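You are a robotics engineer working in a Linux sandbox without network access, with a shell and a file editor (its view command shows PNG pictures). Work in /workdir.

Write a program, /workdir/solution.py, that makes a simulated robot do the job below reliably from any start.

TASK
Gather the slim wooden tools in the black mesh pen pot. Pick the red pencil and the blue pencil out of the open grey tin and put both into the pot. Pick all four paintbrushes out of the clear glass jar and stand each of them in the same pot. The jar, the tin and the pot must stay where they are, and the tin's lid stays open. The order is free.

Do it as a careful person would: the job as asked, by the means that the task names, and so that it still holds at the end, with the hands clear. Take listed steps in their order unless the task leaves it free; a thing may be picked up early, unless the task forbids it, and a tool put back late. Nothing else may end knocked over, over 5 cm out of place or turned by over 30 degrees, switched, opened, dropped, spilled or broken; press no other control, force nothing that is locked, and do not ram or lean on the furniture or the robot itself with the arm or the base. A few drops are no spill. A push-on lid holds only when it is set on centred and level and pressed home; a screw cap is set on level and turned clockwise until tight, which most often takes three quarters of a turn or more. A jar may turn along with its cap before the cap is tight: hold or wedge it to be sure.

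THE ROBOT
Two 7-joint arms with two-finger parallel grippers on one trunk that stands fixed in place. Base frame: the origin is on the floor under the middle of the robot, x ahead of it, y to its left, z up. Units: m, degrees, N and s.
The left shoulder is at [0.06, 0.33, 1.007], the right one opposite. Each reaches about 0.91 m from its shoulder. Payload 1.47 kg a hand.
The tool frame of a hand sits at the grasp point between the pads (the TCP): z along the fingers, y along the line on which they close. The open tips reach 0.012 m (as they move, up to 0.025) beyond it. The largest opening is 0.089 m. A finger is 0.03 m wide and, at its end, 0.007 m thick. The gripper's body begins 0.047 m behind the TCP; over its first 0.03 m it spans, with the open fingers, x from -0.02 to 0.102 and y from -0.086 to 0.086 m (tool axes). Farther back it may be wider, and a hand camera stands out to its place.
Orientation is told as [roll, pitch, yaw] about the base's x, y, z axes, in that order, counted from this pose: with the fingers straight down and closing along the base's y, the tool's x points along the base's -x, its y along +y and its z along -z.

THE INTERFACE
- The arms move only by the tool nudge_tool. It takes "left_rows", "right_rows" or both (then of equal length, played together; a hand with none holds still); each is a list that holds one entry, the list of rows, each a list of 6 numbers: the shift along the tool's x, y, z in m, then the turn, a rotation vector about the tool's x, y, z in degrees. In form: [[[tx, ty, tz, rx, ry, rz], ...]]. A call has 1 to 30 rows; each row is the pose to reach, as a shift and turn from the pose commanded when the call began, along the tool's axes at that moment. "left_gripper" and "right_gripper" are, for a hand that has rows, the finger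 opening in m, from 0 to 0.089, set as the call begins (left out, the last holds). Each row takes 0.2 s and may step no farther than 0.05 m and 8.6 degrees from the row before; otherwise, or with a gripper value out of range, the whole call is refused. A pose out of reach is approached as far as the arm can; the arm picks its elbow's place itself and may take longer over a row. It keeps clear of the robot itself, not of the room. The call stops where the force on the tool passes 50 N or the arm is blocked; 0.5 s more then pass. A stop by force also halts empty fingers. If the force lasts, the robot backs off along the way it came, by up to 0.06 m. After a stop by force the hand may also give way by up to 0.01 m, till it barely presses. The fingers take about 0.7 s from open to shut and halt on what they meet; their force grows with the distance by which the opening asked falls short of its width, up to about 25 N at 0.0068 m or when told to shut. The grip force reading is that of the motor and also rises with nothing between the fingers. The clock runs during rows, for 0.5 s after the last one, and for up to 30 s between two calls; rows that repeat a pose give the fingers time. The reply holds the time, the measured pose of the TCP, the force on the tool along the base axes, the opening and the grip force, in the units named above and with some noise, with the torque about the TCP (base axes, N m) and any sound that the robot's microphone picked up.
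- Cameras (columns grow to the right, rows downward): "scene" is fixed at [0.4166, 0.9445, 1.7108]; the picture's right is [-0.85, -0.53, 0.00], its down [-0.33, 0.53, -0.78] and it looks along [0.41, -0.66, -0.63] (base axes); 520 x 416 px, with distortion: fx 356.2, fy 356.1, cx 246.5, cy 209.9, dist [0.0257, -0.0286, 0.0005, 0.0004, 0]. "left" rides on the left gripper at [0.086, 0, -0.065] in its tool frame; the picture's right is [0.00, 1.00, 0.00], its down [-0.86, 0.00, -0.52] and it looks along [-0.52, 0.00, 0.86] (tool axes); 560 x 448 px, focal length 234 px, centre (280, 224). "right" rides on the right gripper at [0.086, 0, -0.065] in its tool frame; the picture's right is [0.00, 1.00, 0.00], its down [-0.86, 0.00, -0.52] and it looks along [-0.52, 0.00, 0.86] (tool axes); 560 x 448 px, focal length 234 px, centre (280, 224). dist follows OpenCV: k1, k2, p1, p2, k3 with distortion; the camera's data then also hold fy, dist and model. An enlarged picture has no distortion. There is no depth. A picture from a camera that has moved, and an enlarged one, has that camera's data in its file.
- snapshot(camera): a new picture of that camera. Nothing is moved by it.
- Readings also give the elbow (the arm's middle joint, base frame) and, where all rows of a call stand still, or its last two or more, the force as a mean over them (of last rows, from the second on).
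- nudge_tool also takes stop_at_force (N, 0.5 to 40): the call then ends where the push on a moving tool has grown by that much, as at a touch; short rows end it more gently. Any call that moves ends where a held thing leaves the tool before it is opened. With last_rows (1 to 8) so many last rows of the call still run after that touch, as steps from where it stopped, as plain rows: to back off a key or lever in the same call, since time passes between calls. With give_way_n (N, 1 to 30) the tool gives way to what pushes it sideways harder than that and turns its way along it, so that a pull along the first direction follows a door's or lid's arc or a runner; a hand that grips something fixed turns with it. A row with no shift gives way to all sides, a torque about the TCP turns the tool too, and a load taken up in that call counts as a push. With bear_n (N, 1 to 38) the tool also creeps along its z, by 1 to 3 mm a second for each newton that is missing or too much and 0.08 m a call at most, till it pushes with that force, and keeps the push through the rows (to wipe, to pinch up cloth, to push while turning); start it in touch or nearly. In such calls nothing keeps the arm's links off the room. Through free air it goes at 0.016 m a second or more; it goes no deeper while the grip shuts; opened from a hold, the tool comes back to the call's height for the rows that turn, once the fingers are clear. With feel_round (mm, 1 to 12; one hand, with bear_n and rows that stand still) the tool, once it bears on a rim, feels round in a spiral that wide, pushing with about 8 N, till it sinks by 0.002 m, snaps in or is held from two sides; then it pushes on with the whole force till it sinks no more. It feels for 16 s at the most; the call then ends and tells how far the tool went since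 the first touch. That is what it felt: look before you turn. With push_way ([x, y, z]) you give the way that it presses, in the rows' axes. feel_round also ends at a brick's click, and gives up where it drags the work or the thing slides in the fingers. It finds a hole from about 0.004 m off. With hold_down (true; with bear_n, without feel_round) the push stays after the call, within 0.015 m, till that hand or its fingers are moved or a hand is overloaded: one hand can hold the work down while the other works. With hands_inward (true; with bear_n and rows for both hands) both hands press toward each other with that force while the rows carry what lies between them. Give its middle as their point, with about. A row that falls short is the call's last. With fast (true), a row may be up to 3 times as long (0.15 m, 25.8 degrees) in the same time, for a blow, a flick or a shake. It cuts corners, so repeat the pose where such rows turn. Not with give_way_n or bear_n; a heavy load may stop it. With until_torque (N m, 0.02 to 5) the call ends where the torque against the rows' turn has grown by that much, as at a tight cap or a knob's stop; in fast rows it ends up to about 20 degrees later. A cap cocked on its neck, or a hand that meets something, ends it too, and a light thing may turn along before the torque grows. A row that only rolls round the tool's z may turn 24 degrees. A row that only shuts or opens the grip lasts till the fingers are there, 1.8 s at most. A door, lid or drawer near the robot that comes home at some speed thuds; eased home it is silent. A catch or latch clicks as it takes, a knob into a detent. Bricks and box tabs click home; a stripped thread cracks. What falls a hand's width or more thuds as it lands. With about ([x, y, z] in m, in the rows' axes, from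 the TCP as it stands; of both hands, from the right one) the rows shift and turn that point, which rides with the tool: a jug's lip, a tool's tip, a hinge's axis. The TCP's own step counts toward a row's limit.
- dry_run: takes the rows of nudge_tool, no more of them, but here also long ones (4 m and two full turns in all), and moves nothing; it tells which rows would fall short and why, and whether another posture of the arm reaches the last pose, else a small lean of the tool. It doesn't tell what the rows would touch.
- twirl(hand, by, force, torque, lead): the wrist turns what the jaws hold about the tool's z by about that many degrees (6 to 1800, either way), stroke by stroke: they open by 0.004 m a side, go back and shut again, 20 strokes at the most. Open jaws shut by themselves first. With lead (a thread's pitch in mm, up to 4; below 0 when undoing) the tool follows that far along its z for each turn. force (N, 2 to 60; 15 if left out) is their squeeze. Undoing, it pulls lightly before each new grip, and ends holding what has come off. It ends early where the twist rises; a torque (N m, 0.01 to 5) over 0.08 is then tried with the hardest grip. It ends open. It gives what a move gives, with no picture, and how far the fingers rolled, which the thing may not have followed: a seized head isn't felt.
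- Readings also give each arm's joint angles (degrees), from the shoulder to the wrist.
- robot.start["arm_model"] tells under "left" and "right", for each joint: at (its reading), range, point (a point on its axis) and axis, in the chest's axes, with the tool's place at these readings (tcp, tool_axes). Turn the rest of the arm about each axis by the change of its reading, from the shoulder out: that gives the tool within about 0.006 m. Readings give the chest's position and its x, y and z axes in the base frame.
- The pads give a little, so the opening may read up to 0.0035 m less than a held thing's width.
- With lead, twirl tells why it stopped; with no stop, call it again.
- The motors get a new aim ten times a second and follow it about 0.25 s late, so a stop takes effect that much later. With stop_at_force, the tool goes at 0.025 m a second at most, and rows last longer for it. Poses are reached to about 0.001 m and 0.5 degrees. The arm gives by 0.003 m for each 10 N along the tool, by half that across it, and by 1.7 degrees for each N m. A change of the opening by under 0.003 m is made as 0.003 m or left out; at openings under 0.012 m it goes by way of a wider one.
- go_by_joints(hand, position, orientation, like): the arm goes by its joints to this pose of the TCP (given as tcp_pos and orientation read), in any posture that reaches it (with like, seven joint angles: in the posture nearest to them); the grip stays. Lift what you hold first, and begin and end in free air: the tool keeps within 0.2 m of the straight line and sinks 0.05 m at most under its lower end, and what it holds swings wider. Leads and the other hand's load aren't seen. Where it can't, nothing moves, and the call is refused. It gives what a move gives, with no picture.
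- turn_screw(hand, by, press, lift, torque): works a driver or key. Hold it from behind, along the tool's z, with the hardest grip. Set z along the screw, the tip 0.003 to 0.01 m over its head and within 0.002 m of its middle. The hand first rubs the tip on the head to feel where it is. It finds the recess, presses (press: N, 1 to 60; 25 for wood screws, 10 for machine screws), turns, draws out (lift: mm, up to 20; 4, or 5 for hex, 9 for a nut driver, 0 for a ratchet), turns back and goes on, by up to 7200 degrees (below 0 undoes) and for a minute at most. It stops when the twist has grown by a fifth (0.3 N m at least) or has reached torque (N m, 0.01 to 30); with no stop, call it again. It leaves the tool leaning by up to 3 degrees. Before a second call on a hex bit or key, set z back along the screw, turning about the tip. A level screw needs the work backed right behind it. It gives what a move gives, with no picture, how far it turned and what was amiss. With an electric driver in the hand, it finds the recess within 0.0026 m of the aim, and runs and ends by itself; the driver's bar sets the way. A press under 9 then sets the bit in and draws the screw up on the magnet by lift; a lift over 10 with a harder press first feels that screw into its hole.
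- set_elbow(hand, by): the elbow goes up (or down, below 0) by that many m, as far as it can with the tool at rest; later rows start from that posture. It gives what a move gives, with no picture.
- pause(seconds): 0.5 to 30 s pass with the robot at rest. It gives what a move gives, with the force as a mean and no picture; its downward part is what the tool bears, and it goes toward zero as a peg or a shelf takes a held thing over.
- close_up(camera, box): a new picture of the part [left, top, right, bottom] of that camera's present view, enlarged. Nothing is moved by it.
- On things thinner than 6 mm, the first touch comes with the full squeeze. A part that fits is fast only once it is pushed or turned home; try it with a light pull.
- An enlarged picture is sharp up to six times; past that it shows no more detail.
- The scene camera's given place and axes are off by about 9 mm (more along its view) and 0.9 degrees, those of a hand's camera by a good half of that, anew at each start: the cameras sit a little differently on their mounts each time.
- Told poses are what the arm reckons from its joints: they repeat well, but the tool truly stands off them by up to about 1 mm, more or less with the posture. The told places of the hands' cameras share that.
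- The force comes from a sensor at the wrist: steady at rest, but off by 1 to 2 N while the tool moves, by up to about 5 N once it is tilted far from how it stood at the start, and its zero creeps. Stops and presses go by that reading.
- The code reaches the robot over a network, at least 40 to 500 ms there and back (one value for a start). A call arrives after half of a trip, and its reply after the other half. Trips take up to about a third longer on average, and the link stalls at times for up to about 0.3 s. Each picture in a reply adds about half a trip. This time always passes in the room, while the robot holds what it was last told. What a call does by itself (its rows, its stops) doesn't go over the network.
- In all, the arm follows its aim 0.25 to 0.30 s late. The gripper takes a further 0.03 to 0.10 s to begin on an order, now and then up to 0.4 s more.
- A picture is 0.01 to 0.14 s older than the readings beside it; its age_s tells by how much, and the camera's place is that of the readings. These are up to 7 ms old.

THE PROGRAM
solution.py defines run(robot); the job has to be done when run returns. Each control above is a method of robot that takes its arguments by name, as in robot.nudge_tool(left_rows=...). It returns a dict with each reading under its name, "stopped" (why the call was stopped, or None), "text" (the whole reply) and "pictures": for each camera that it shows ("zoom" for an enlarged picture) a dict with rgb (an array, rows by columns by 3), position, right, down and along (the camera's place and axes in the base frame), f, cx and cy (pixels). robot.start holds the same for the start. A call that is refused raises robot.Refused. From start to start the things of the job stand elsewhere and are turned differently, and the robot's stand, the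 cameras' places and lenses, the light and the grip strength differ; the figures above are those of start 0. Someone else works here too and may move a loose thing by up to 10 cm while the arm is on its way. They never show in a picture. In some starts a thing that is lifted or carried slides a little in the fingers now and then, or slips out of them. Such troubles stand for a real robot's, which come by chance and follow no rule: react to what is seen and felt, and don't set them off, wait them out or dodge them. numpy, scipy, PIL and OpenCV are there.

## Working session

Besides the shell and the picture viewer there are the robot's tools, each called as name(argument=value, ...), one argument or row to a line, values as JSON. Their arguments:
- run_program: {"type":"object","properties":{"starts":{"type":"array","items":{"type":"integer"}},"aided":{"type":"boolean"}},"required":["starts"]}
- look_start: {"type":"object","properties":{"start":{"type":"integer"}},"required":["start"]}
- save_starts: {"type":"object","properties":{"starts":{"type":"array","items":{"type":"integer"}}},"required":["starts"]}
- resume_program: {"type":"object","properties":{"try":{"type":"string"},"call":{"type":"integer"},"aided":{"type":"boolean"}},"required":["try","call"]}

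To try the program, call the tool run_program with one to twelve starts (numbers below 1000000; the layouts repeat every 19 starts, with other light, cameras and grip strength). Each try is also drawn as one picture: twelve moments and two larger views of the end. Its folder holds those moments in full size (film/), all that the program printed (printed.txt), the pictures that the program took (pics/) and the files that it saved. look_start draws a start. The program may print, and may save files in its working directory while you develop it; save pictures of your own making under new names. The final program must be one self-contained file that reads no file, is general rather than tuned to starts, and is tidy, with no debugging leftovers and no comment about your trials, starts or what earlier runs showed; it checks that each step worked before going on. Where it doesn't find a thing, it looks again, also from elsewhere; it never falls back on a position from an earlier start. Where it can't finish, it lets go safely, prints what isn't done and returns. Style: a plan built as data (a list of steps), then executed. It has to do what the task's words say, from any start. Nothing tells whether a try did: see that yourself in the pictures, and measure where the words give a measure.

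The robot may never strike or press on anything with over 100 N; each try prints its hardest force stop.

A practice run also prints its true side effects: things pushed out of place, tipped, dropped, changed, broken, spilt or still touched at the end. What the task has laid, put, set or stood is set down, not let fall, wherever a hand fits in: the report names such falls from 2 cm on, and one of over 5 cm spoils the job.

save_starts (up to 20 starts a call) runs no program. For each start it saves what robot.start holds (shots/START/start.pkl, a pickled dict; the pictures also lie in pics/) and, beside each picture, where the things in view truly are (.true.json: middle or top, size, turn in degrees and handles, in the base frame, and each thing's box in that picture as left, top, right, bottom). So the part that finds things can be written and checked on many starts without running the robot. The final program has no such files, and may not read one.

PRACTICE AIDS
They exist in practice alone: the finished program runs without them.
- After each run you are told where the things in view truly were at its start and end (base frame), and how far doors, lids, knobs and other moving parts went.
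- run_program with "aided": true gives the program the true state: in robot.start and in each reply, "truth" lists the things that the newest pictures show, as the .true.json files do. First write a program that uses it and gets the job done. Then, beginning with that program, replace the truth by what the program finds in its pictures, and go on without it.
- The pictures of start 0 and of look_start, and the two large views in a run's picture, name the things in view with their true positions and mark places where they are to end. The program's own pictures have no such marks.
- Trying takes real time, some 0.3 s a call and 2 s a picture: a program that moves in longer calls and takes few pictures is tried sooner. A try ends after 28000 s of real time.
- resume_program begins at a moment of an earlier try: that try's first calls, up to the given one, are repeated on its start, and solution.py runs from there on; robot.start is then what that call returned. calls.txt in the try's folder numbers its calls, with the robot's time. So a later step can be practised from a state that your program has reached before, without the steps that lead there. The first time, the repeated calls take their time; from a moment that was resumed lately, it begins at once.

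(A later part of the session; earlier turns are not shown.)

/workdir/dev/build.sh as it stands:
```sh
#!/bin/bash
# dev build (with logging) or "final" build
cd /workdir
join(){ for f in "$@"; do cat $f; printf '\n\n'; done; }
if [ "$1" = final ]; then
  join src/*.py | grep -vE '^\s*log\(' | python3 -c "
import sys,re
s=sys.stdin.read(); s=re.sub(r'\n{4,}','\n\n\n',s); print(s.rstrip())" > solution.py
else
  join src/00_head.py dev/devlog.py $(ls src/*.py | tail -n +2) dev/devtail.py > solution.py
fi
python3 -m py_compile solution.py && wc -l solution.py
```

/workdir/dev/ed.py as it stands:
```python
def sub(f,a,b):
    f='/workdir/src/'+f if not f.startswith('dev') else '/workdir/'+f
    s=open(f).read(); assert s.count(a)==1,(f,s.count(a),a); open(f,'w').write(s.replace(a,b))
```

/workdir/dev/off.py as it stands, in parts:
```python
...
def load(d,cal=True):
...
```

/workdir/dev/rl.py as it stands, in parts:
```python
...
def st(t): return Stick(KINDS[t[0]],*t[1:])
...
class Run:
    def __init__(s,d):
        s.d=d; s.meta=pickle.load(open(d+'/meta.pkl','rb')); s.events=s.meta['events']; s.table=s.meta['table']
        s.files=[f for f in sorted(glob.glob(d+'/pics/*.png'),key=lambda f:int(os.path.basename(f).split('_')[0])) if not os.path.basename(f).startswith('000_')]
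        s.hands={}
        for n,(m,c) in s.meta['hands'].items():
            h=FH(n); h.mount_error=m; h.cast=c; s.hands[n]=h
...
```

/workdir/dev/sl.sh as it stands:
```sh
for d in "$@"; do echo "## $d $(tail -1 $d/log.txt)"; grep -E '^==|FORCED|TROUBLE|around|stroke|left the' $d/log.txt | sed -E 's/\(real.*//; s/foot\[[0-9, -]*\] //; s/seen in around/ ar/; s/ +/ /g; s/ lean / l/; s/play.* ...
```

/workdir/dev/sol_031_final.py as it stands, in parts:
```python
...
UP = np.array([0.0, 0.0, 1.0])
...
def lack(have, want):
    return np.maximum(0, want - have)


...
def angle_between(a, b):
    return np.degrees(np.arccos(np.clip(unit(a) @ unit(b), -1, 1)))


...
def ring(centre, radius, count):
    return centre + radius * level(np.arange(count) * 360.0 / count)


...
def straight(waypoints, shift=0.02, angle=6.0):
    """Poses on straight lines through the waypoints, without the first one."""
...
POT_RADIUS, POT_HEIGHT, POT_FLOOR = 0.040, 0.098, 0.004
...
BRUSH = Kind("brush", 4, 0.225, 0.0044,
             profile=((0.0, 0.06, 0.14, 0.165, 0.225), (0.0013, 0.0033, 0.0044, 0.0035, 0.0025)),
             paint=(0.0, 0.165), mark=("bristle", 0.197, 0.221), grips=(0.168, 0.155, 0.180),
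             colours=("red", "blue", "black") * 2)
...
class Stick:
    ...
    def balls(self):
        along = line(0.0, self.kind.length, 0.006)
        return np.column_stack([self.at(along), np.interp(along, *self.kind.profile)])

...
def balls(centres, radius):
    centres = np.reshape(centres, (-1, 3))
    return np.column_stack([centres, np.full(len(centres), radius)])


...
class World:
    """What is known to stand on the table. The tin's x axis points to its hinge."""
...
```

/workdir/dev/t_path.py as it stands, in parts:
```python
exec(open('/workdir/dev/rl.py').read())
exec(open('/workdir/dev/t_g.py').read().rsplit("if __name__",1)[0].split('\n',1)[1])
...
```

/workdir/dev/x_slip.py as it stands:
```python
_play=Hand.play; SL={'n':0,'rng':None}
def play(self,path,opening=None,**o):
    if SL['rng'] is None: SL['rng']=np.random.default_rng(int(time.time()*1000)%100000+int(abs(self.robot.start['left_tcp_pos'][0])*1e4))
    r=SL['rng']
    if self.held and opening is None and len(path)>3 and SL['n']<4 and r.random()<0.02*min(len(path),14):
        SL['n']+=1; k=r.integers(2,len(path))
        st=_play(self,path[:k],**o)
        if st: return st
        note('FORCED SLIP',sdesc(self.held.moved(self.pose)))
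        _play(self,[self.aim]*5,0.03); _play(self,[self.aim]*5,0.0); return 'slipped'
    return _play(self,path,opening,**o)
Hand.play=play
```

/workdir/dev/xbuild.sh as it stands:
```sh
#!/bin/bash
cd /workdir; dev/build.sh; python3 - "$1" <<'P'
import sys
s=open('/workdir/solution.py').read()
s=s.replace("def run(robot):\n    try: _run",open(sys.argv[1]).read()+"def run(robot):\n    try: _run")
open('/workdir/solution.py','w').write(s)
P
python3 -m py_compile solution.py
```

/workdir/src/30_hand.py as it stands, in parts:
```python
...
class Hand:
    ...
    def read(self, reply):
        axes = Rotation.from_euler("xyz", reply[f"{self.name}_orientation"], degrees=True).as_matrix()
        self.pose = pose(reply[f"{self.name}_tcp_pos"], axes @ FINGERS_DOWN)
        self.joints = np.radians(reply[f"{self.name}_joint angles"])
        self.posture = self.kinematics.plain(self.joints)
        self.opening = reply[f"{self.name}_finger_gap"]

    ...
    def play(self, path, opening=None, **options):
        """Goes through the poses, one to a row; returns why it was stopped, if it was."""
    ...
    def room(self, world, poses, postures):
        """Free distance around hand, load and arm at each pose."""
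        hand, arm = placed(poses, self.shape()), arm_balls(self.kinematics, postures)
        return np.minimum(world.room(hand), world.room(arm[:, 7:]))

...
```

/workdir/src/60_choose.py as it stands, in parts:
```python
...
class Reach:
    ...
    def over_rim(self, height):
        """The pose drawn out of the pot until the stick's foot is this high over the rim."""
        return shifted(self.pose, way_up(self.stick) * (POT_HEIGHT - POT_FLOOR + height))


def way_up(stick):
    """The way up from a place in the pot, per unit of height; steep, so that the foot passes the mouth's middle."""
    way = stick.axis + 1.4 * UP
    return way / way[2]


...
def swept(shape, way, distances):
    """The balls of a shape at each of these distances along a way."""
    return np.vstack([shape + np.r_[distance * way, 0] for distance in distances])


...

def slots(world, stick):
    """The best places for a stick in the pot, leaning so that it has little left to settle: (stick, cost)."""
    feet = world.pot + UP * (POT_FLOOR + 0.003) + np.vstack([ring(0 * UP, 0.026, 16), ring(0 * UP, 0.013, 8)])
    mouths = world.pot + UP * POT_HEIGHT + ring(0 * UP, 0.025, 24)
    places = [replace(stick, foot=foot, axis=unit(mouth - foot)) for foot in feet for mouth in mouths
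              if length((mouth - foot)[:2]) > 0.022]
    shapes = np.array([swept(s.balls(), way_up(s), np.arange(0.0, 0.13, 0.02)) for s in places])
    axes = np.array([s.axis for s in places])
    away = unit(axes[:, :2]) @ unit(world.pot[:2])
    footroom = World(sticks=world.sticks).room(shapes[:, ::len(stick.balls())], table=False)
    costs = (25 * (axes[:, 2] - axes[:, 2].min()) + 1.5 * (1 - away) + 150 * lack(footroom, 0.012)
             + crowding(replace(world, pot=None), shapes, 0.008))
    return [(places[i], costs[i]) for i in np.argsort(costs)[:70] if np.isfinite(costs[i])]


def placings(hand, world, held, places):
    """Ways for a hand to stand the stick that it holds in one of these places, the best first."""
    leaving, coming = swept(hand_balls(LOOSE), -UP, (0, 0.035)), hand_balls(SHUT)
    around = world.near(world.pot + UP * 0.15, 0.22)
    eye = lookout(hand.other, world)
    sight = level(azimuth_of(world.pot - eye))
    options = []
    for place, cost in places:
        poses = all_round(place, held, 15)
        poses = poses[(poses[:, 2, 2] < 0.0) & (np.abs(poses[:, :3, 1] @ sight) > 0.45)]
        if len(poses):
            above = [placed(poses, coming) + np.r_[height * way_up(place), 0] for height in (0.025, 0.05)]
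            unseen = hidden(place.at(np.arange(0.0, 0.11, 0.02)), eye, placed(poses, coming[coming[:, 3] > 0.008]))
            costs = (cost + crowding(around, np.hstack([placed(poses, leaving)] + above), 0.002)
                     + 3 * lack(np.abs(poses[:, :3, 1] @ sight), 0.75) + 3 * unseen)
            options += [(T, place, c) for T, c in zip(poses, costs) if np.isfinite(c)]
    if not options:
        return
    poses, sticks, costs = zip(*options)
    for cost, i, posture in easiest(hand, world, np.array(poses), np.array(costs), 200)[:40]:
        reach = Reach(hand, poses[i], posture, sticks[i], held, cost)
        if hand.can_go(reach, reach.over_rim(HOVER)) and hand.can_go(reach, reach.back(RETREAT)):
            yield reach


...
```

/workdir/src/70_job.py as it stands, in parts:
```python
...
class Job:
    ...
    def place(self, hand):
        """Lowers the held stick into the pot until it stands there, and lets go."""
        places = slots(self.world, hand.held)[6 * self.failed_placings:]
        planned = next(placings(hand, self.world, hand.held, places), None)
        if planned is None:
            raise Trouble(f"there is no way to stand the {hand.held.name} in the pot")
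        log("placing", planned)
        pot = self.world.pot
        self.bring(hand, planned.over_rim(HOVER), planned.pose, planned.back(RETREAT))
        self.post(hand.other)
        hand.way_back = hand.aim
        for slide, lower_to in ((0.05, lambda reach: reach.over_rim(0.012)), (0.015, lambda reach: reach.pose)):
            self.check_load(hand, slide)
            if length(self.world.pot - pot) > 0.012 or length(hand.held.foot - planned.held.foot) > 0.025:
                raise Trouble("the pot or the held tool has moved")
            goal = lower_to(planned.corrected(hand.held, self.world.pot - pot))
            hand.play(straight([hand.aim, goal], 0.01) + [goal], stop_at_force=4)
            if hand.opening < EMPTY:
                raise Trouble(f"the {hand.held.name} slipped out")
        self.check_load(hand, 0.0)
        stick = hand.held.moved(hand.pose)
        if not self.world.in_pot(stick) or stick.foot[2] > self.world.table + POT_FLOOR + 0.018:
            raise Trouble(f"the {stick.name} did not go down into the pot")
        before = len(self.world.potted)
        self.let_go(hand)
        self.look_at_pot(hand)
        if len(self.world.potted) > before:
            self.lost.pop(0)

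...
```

```bash
cd /workdir && cat > dev/t_sl.py <<'E'
exec(open('/workdir/dev/rl.py').read())
src=open('/workdir/src/60_choose.py').read(); a=src.index('def slots'); base=src[a:src.index('def placings')]
V={}
for name,(old,new) in {'now':('',''),'400':('150 * lack(footroom','400 * lack(footroom'),'400/15':('150 * lack(footroom, 0.012)','300 * lack(footroom, 0.016)')}.items():
    g=dict(globals()); exec(base.replace(old,new) if old else base,g); V[name]=g['slots']
R={k:[] for k in V}
for d in sorted(glob.glob('runs/032_*')):
    ev=pickle.load(open(d+'/meta.pkl','rb')); 
    for e in ev['events']:
        if e['what']!='pot' or len(e['found'])not in(3,4,5): continue
        w=World(ev['table'],e['pot'],e['jar'],e['tin'],tuple(st(s) for s in e['found'])); b=Stick(BRUSH,'red',0*UP,UP)
        for k,f in V.items():
            S=f(w,b)[:8]
            fr=[World(sticks=w.sticks).room(swept(s.balls()[:1],way_up(s),np.arange(0,.13,.004)),False) for s,c in S]
            al=[World(sticks=w.sticks).room(swept(s.balls(),way_up(s),np.arange(0,.13,.02)),False) for s,c in S]
            R[k].append((len(e['found']),np.mean(fr)*1e3,np.min(fr)*1e3,np.mean(al)*1e3,np.mean([angle_between(s.axis,UP) for s,c in S]),S[0][1],S[-1][1]))
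for k,r in R.items():
    r=np.array(r)
    for n in(3,4,5): print(k,n,'foot mean/min, shaft, lean, cost best/8th',r[r[:,0]==n][:,1:].mean(0).round(1),'worst foot',r[r[:,0]==n][:,2].min().round(1))
E
python3 dev/t_sl.py
```

```text
now 3 foot mean/min, shaft, lean, cost best/8th [ 6.9  2.3  3.9 18.8  2.4  3.5] worst foot 0.4
now 4 foot mean/min, shaft, lean, cost best/8th [ 4.8  1.2  1.9 18.5  3.2  4.4] worst foot -2.6
now 5 foot mean/min, shaft, lean, cost best/8th [ 2.8 -0.3  0.6 18.2  3.7  5.6] worst foot -2.9
400 3 foot mean/min, shaft, lean, cost best/8th [ 8.2  4.9  4.3 17.7  3.2  4.9] worst foot 1.9
400 4 foot mean/min, shaft, lean, cost best/8th [ 5.8  3.7  2.1 17.9  4.4  6.3] worst foot -0.7
400 5 foot mean/min, shaft, lean, cost best/8th [ 4.6  1.9  1.6 16.6  5.1  7.6] worst foot -0.2
400/15 3 foot mean/min, shaft, lean, cost best/8th [ 7.8  4.3  4.1 18.1  4.   5.6] worst foot 0.7
400/15 4 foot mean/min, shaft, lean, cost best/8th [ 5.2  2.   1.9 18.2  5.1  6.8] worst foot -2.4
400/15 5 foot mean/min, shaft, lean, cost best/8th [ 4.   0.9  1.3 17.3  5.8  8. ] worst foot -1.5
```

```bash
cd /workdir && python3 - <<'E'
s=open('dev/t_sl.py').read()
a=s.index('for name,'); b=s.index('R={k')
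s=s[:a]+'''FINE=("footroom = World(sticks=world.sticks).room(shapes[:, ::len(stick.balls())], table=False)","footroom = World(sticks=world.sticks).room(np.array([swept(s.balls()[:1], way_up(s), np.arange(0.0, 0.1, 0.005)) for s in places]), table=False)")
W=lambda w,t:('150 * lack(footroom, 0.012)','%s * lack(footroom, %s)'%(w,t))
RING=lambda r:('ring(0 * UP, 0.026, 16), ring(0 * UP, 0.013, 8)','ring(0 * UP, %s, 24), ring(0 * UP, 0.016, 8)'%r)
for name,subs in {'fine400':[FINE,W(400,.012)],'fine400 r29':[FINE,W(400,.012),RING(.029)],'fine700/8 r29':[FINE,W(700,.008),RING(.029)],'fine700/10 r29':[FINE,W(700,.010),RING(.029)]}.items():
    t=base
    for o,n in subs: assert o in t; t=t.replace(o,n)
    g=dict(globals()); exec(t,g); V[name]=g['slots']
'''+s[b:]
open('dev/t_sl.py','w').write(s)
E
time python3 dev/t_sl.py
```

```text
fine400 3 foot mean/min, shaft, lean, cost best/8th [ 8.1  4.9  4.3 17.9  3.3  5.1] worst foot 1.9
fine400 4 foot mean/min, shaft, lean, cost best/8th [ 5.6  3.3  2.  17.9  4.5  6.6] worst foot -0.7
fine400 5 foot mean/min, shaft, lean, cost best/8th [ 4.5  1.6  1.5 16.7  5.3  7.9] worst foot -1.5
fine400 r29 3 foot mean/min, shaft, lean, cost best/8th [10.1  7.2  4.9 19.5  2.6  4. ] worst foot 3.5
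fine400 r29 4 foot mean/min, shaft, lean, cost best/8th [ 7.7  5.3  3.  18.9  3.7  5.2] worst foot 1.7
fine400 r29 5 foot mean/min, shaft, lean, cost best/8th [ 6.4  3.6  2.1 18.6  4.4  6.5] worst foot 0.1
fine700/8 r29 3 foot mean/min, shaft, lean, cost best/8th [ 9.4  6.7  4.8 19.7  2.   3.2] worst foot 4.1
fine700/8 r29 4 foot mean/min, shaft, lean, cost best/8th [ 7.9  5.7  3.2 18.6  2.7  4.3] worst foot 2.9
fine700/8 r29 5 foot mean/min, shaft, lean, cost best/8th [ 7.1  5.2  2.2 18.3  3.3  5.6] worst foot 1.7
fine700/10 r29 3 foot mean/min, shaft, lean, cost best/8th [10.3  7.7  4.8 19.   2.3  3.9] worst foot 5.0
fine700/10 r29 4 foot mean/min, shaft, lean, cost best/8th [ 8.4  6.1  3.1 18.3  3.3  5.4] worst foot 3.8
fine700/10 r29 5 foot mean/min, shaft, lean, cost best/8th [ 7.4  5.6  2.5 17.9  4.2  6.7] worst foot 1.7
real	0m28.393s
user	0m27.260s
sys	0m1.300s
```

```bash
cd /workdir && python3 - <<'E'
exec(open('dev/ed.py').read())
sub('60_choose.py','''    feet = world.pot + UP * (POT_FLOOR + 0.003) + np.vstack([ring(0 * UP, 0.026, 16), ring(0 * UP, 0.013, 8)])
''','''    bottom = world.pot + UP * (POT_FLOOR + 0.003)
    feet = np.vstack([ring(bottom, 0.031 - np.interp(0.0, *stick.kind.profile), 24), ring(bottom, 0.016, 8)])
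''')
sub('60_choose.py','150 * lack(footroom, 0.012)','700 * lack(footroom, 0.010)')
sub('70_job.py','''        for slide, lower_to in ((0.05, lambda reach: reach.over_rim(0.012)), (0.015, lambda reach: reach.pose)):
''','''        stages = (0.05, lambda reach: reach.over_rim(0.012), 0.01), (0.015, lambda reach: reach.pose, 0.002)
        for slide, lower_to, row in stages:
''')
sub('70_job.py','hand.play(straight([hand.aim, goal], 0.01) + [goal], stop_at_force=4)','hand.play(straight([hand.aim, goal], row) + [goal], stop_at_force=4)')
E
W=600 bash dev/sl.sh runs/032_start{102,116,119} | grep -E '##|TROUBLE'; grep -h -B12 -A3 'left the tool' runs/032_start116/log.txt | grep -E 'placing|left the|grasp' | cut -c1-220; grep -E 'aim|grasp|seen in tin' runs/032_start119/log.txt | head -20 | cut -c1-180; time python3 dev/mkplans.py 0 3 8 12 14 16
```

```text
## runs/032_start102 end real 1091 s
 |== put the second pencil into the pot  | REAL SLIP | TROUBLE the left hand did not get there (stopped in row 15 (left hand): the held thing left the tool; the commanded pose is now the measured one) | ar red pencil 0.94 mid[583, 112, 805] l90 to -20 | ar red pencil 0.99 mid[584, 112, 804] l90 to -20
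## runs/032_start116 end real 1314 s
 |== stand the third paintbrush in the pot  | REAL SLIP | TROUBLE the right hand did not get there (stopped in row 11 (right hand): the held thing left the tool; the commanded pose is now the measured one) | ar blue pencil 0.87 mid[729, -70, 802] l89 to 3 | ar blue brush 1.18 mid[747, -69, 803] l89 to 3
## runs/032_start119 end real 1209 s
 |== put the first pencil into the pot  | TROUBLE the blue pencil has been moved
 |== put the second pencil into the pot  | stroke [-46, -1, 0] | TROUBLE there is no room to take the blue pencil
  placing right c=4.7 at [687, 16, 988] head -19 down 27 q=[47, 32, -9, 89, -74, 48, -81] | grip 180.0 slant 12.0 way -1 depth 1.7 | blue brush 1.02 foot[654, -3, 806] mid[687, 5, 913] lean 17 to 13 (real 818)
    play r t=605.2 [705, 20, 1132] miss 0.4 0.1 gap 0.0 F [-0.6, 0.8, -0.2] [48, 29, -12, 74, -60, 54, -104] stopped in row 11 (right hand): the held thing left the tool; the commanded pose is now the measured one heard:
  TROUBLE the right hand did not get there (stopped in row 11 (right hand): the held thing left the tool; the commanded pose is now the measured one)
  seen in tin blue pencil 0.92 foot[623, 356, 805] mid[623, 270, 805] lean 90 to -90
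  seen in tin red pencil 0.89 foot[590, 356, 805] mid[589, 270, 805] lean 90 to -90
  grasp left c=2.7 at [623, 228, 826] head 0 down 90 q=[7, 29, 4, 102, -3, 49, -78] | grip 128.0 slant 0.0 way 1 depth 3.8 | blue pencil 0.92 foot[623, 356, 805] mid[623, 270, 805]
  aim 0.86 side 1.4 along 0.0 pic 22
  aim 0.00 side 0.0 along 0.0 pic 23
  seen in tin blue pencil 0.98 foot[651, 360, 805] mid[654, 274, 805] lean 90 to -89
  seen in tin red pencil 0.94 foot[590, 357, 805] mid[589, 271, 805] lean 90 to -90
  grasp left c=6.0 at [590, 229, 827] head 180 down 86 q=[7, 26, 4, 106, -1, 52, -79] | grip 128.0 slant 0.0 way 1 depth 3.8 | red pencil 0.94 foot[590, 357, 805] mid[589, 271, 805
  aim 1.00 side 0.0 along 0.0 pic 31
  aim 1.00 side -0.8 along 0.0 pic 32
  seen in tin blue pencil 1.00 foot[652, 360, 805] mid[654, 273, 805] lean 90 to -88
  seen in tin blue pencil 1.00 foot[631, 360, 805] mid[634, 273, 805] lean 90 to -88
  grasp left c=5.5 at [634, 232, 827] head 2 down 86 q=[7, 28, 4, 104, -4, 44, -76] | grip 128.0 slant 0.0 way 1 depth 3.8 | blue pencil 1.00 foot[631, 360, 805] mid[634, 273, 805]
  aim 1.00 side 0.0 along 0.0 pic 53
  aim 1.00 side 0.0 along 0.0 pic 54
  grasp right c=4.7 at [620, -250, 984] head 49 down 10 q=[-6, 8, -4, 131, 108, 63, 43] | grip 168.0 slant 12.0 way -1 depth 3.8 | red brush 1.10 foot[630, -222, 813] mid[633, -230
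  aim 1.10 side -1.2 along 0.0 pic 69
  aim 1.10 side -0.1 along 0.0 pic 70
  grasp right c=7.1 at [645, -199, 1006] head -34 down 48 q=[25, 9, -3, 110, -50, 46, 81] | grip 180.0 slant 36.0 way 1 depth 0.7 | red brush 1.10 foot[618, -201, 813] mid[643, -20
  aim 0.92 side 0.4 along 0.0 pic 85
0 l2.7/3.1 l6.1/3.4 r4.8/4.5 r1.7/4.8 r4.2/6.5 r1.1/6.6
3 l4.0/2.4 l7.4/3.2 r5.0/4.4 r1.7/5.6 r4.2/6.4 r1.0/5.9
8 l2.7/3.2 l6.1/3.5 r4.7/4.5 r2.4/5.9 r5.0/7.5 r1.6/6.4
12 l2.7/3.5 l6.1/3.4 r5.3/3.6 r1.8/2.3 r3.9/5.5 r1.2/8.5
14 l2.8/3.1 l6.2/3.4 r5.2/5.0 r1.7/7.6 r4.2/8.5 l1.9/6.9
16 l2.7/3.4 l6.2/4.0 l5.4/2.5 r2.1/4.9 r5.4/7.6 l1.9/6.8
real	2m12.569s
user	4m17.141s
sys	0m0.636s
```

```bash
cd /workdir && sed -i 's/there is no room to take the/there was no room to take the/' src/70_job.py && dev/xbuild.sh dev/x_slip.py
```

```text
2055 solution.py
```

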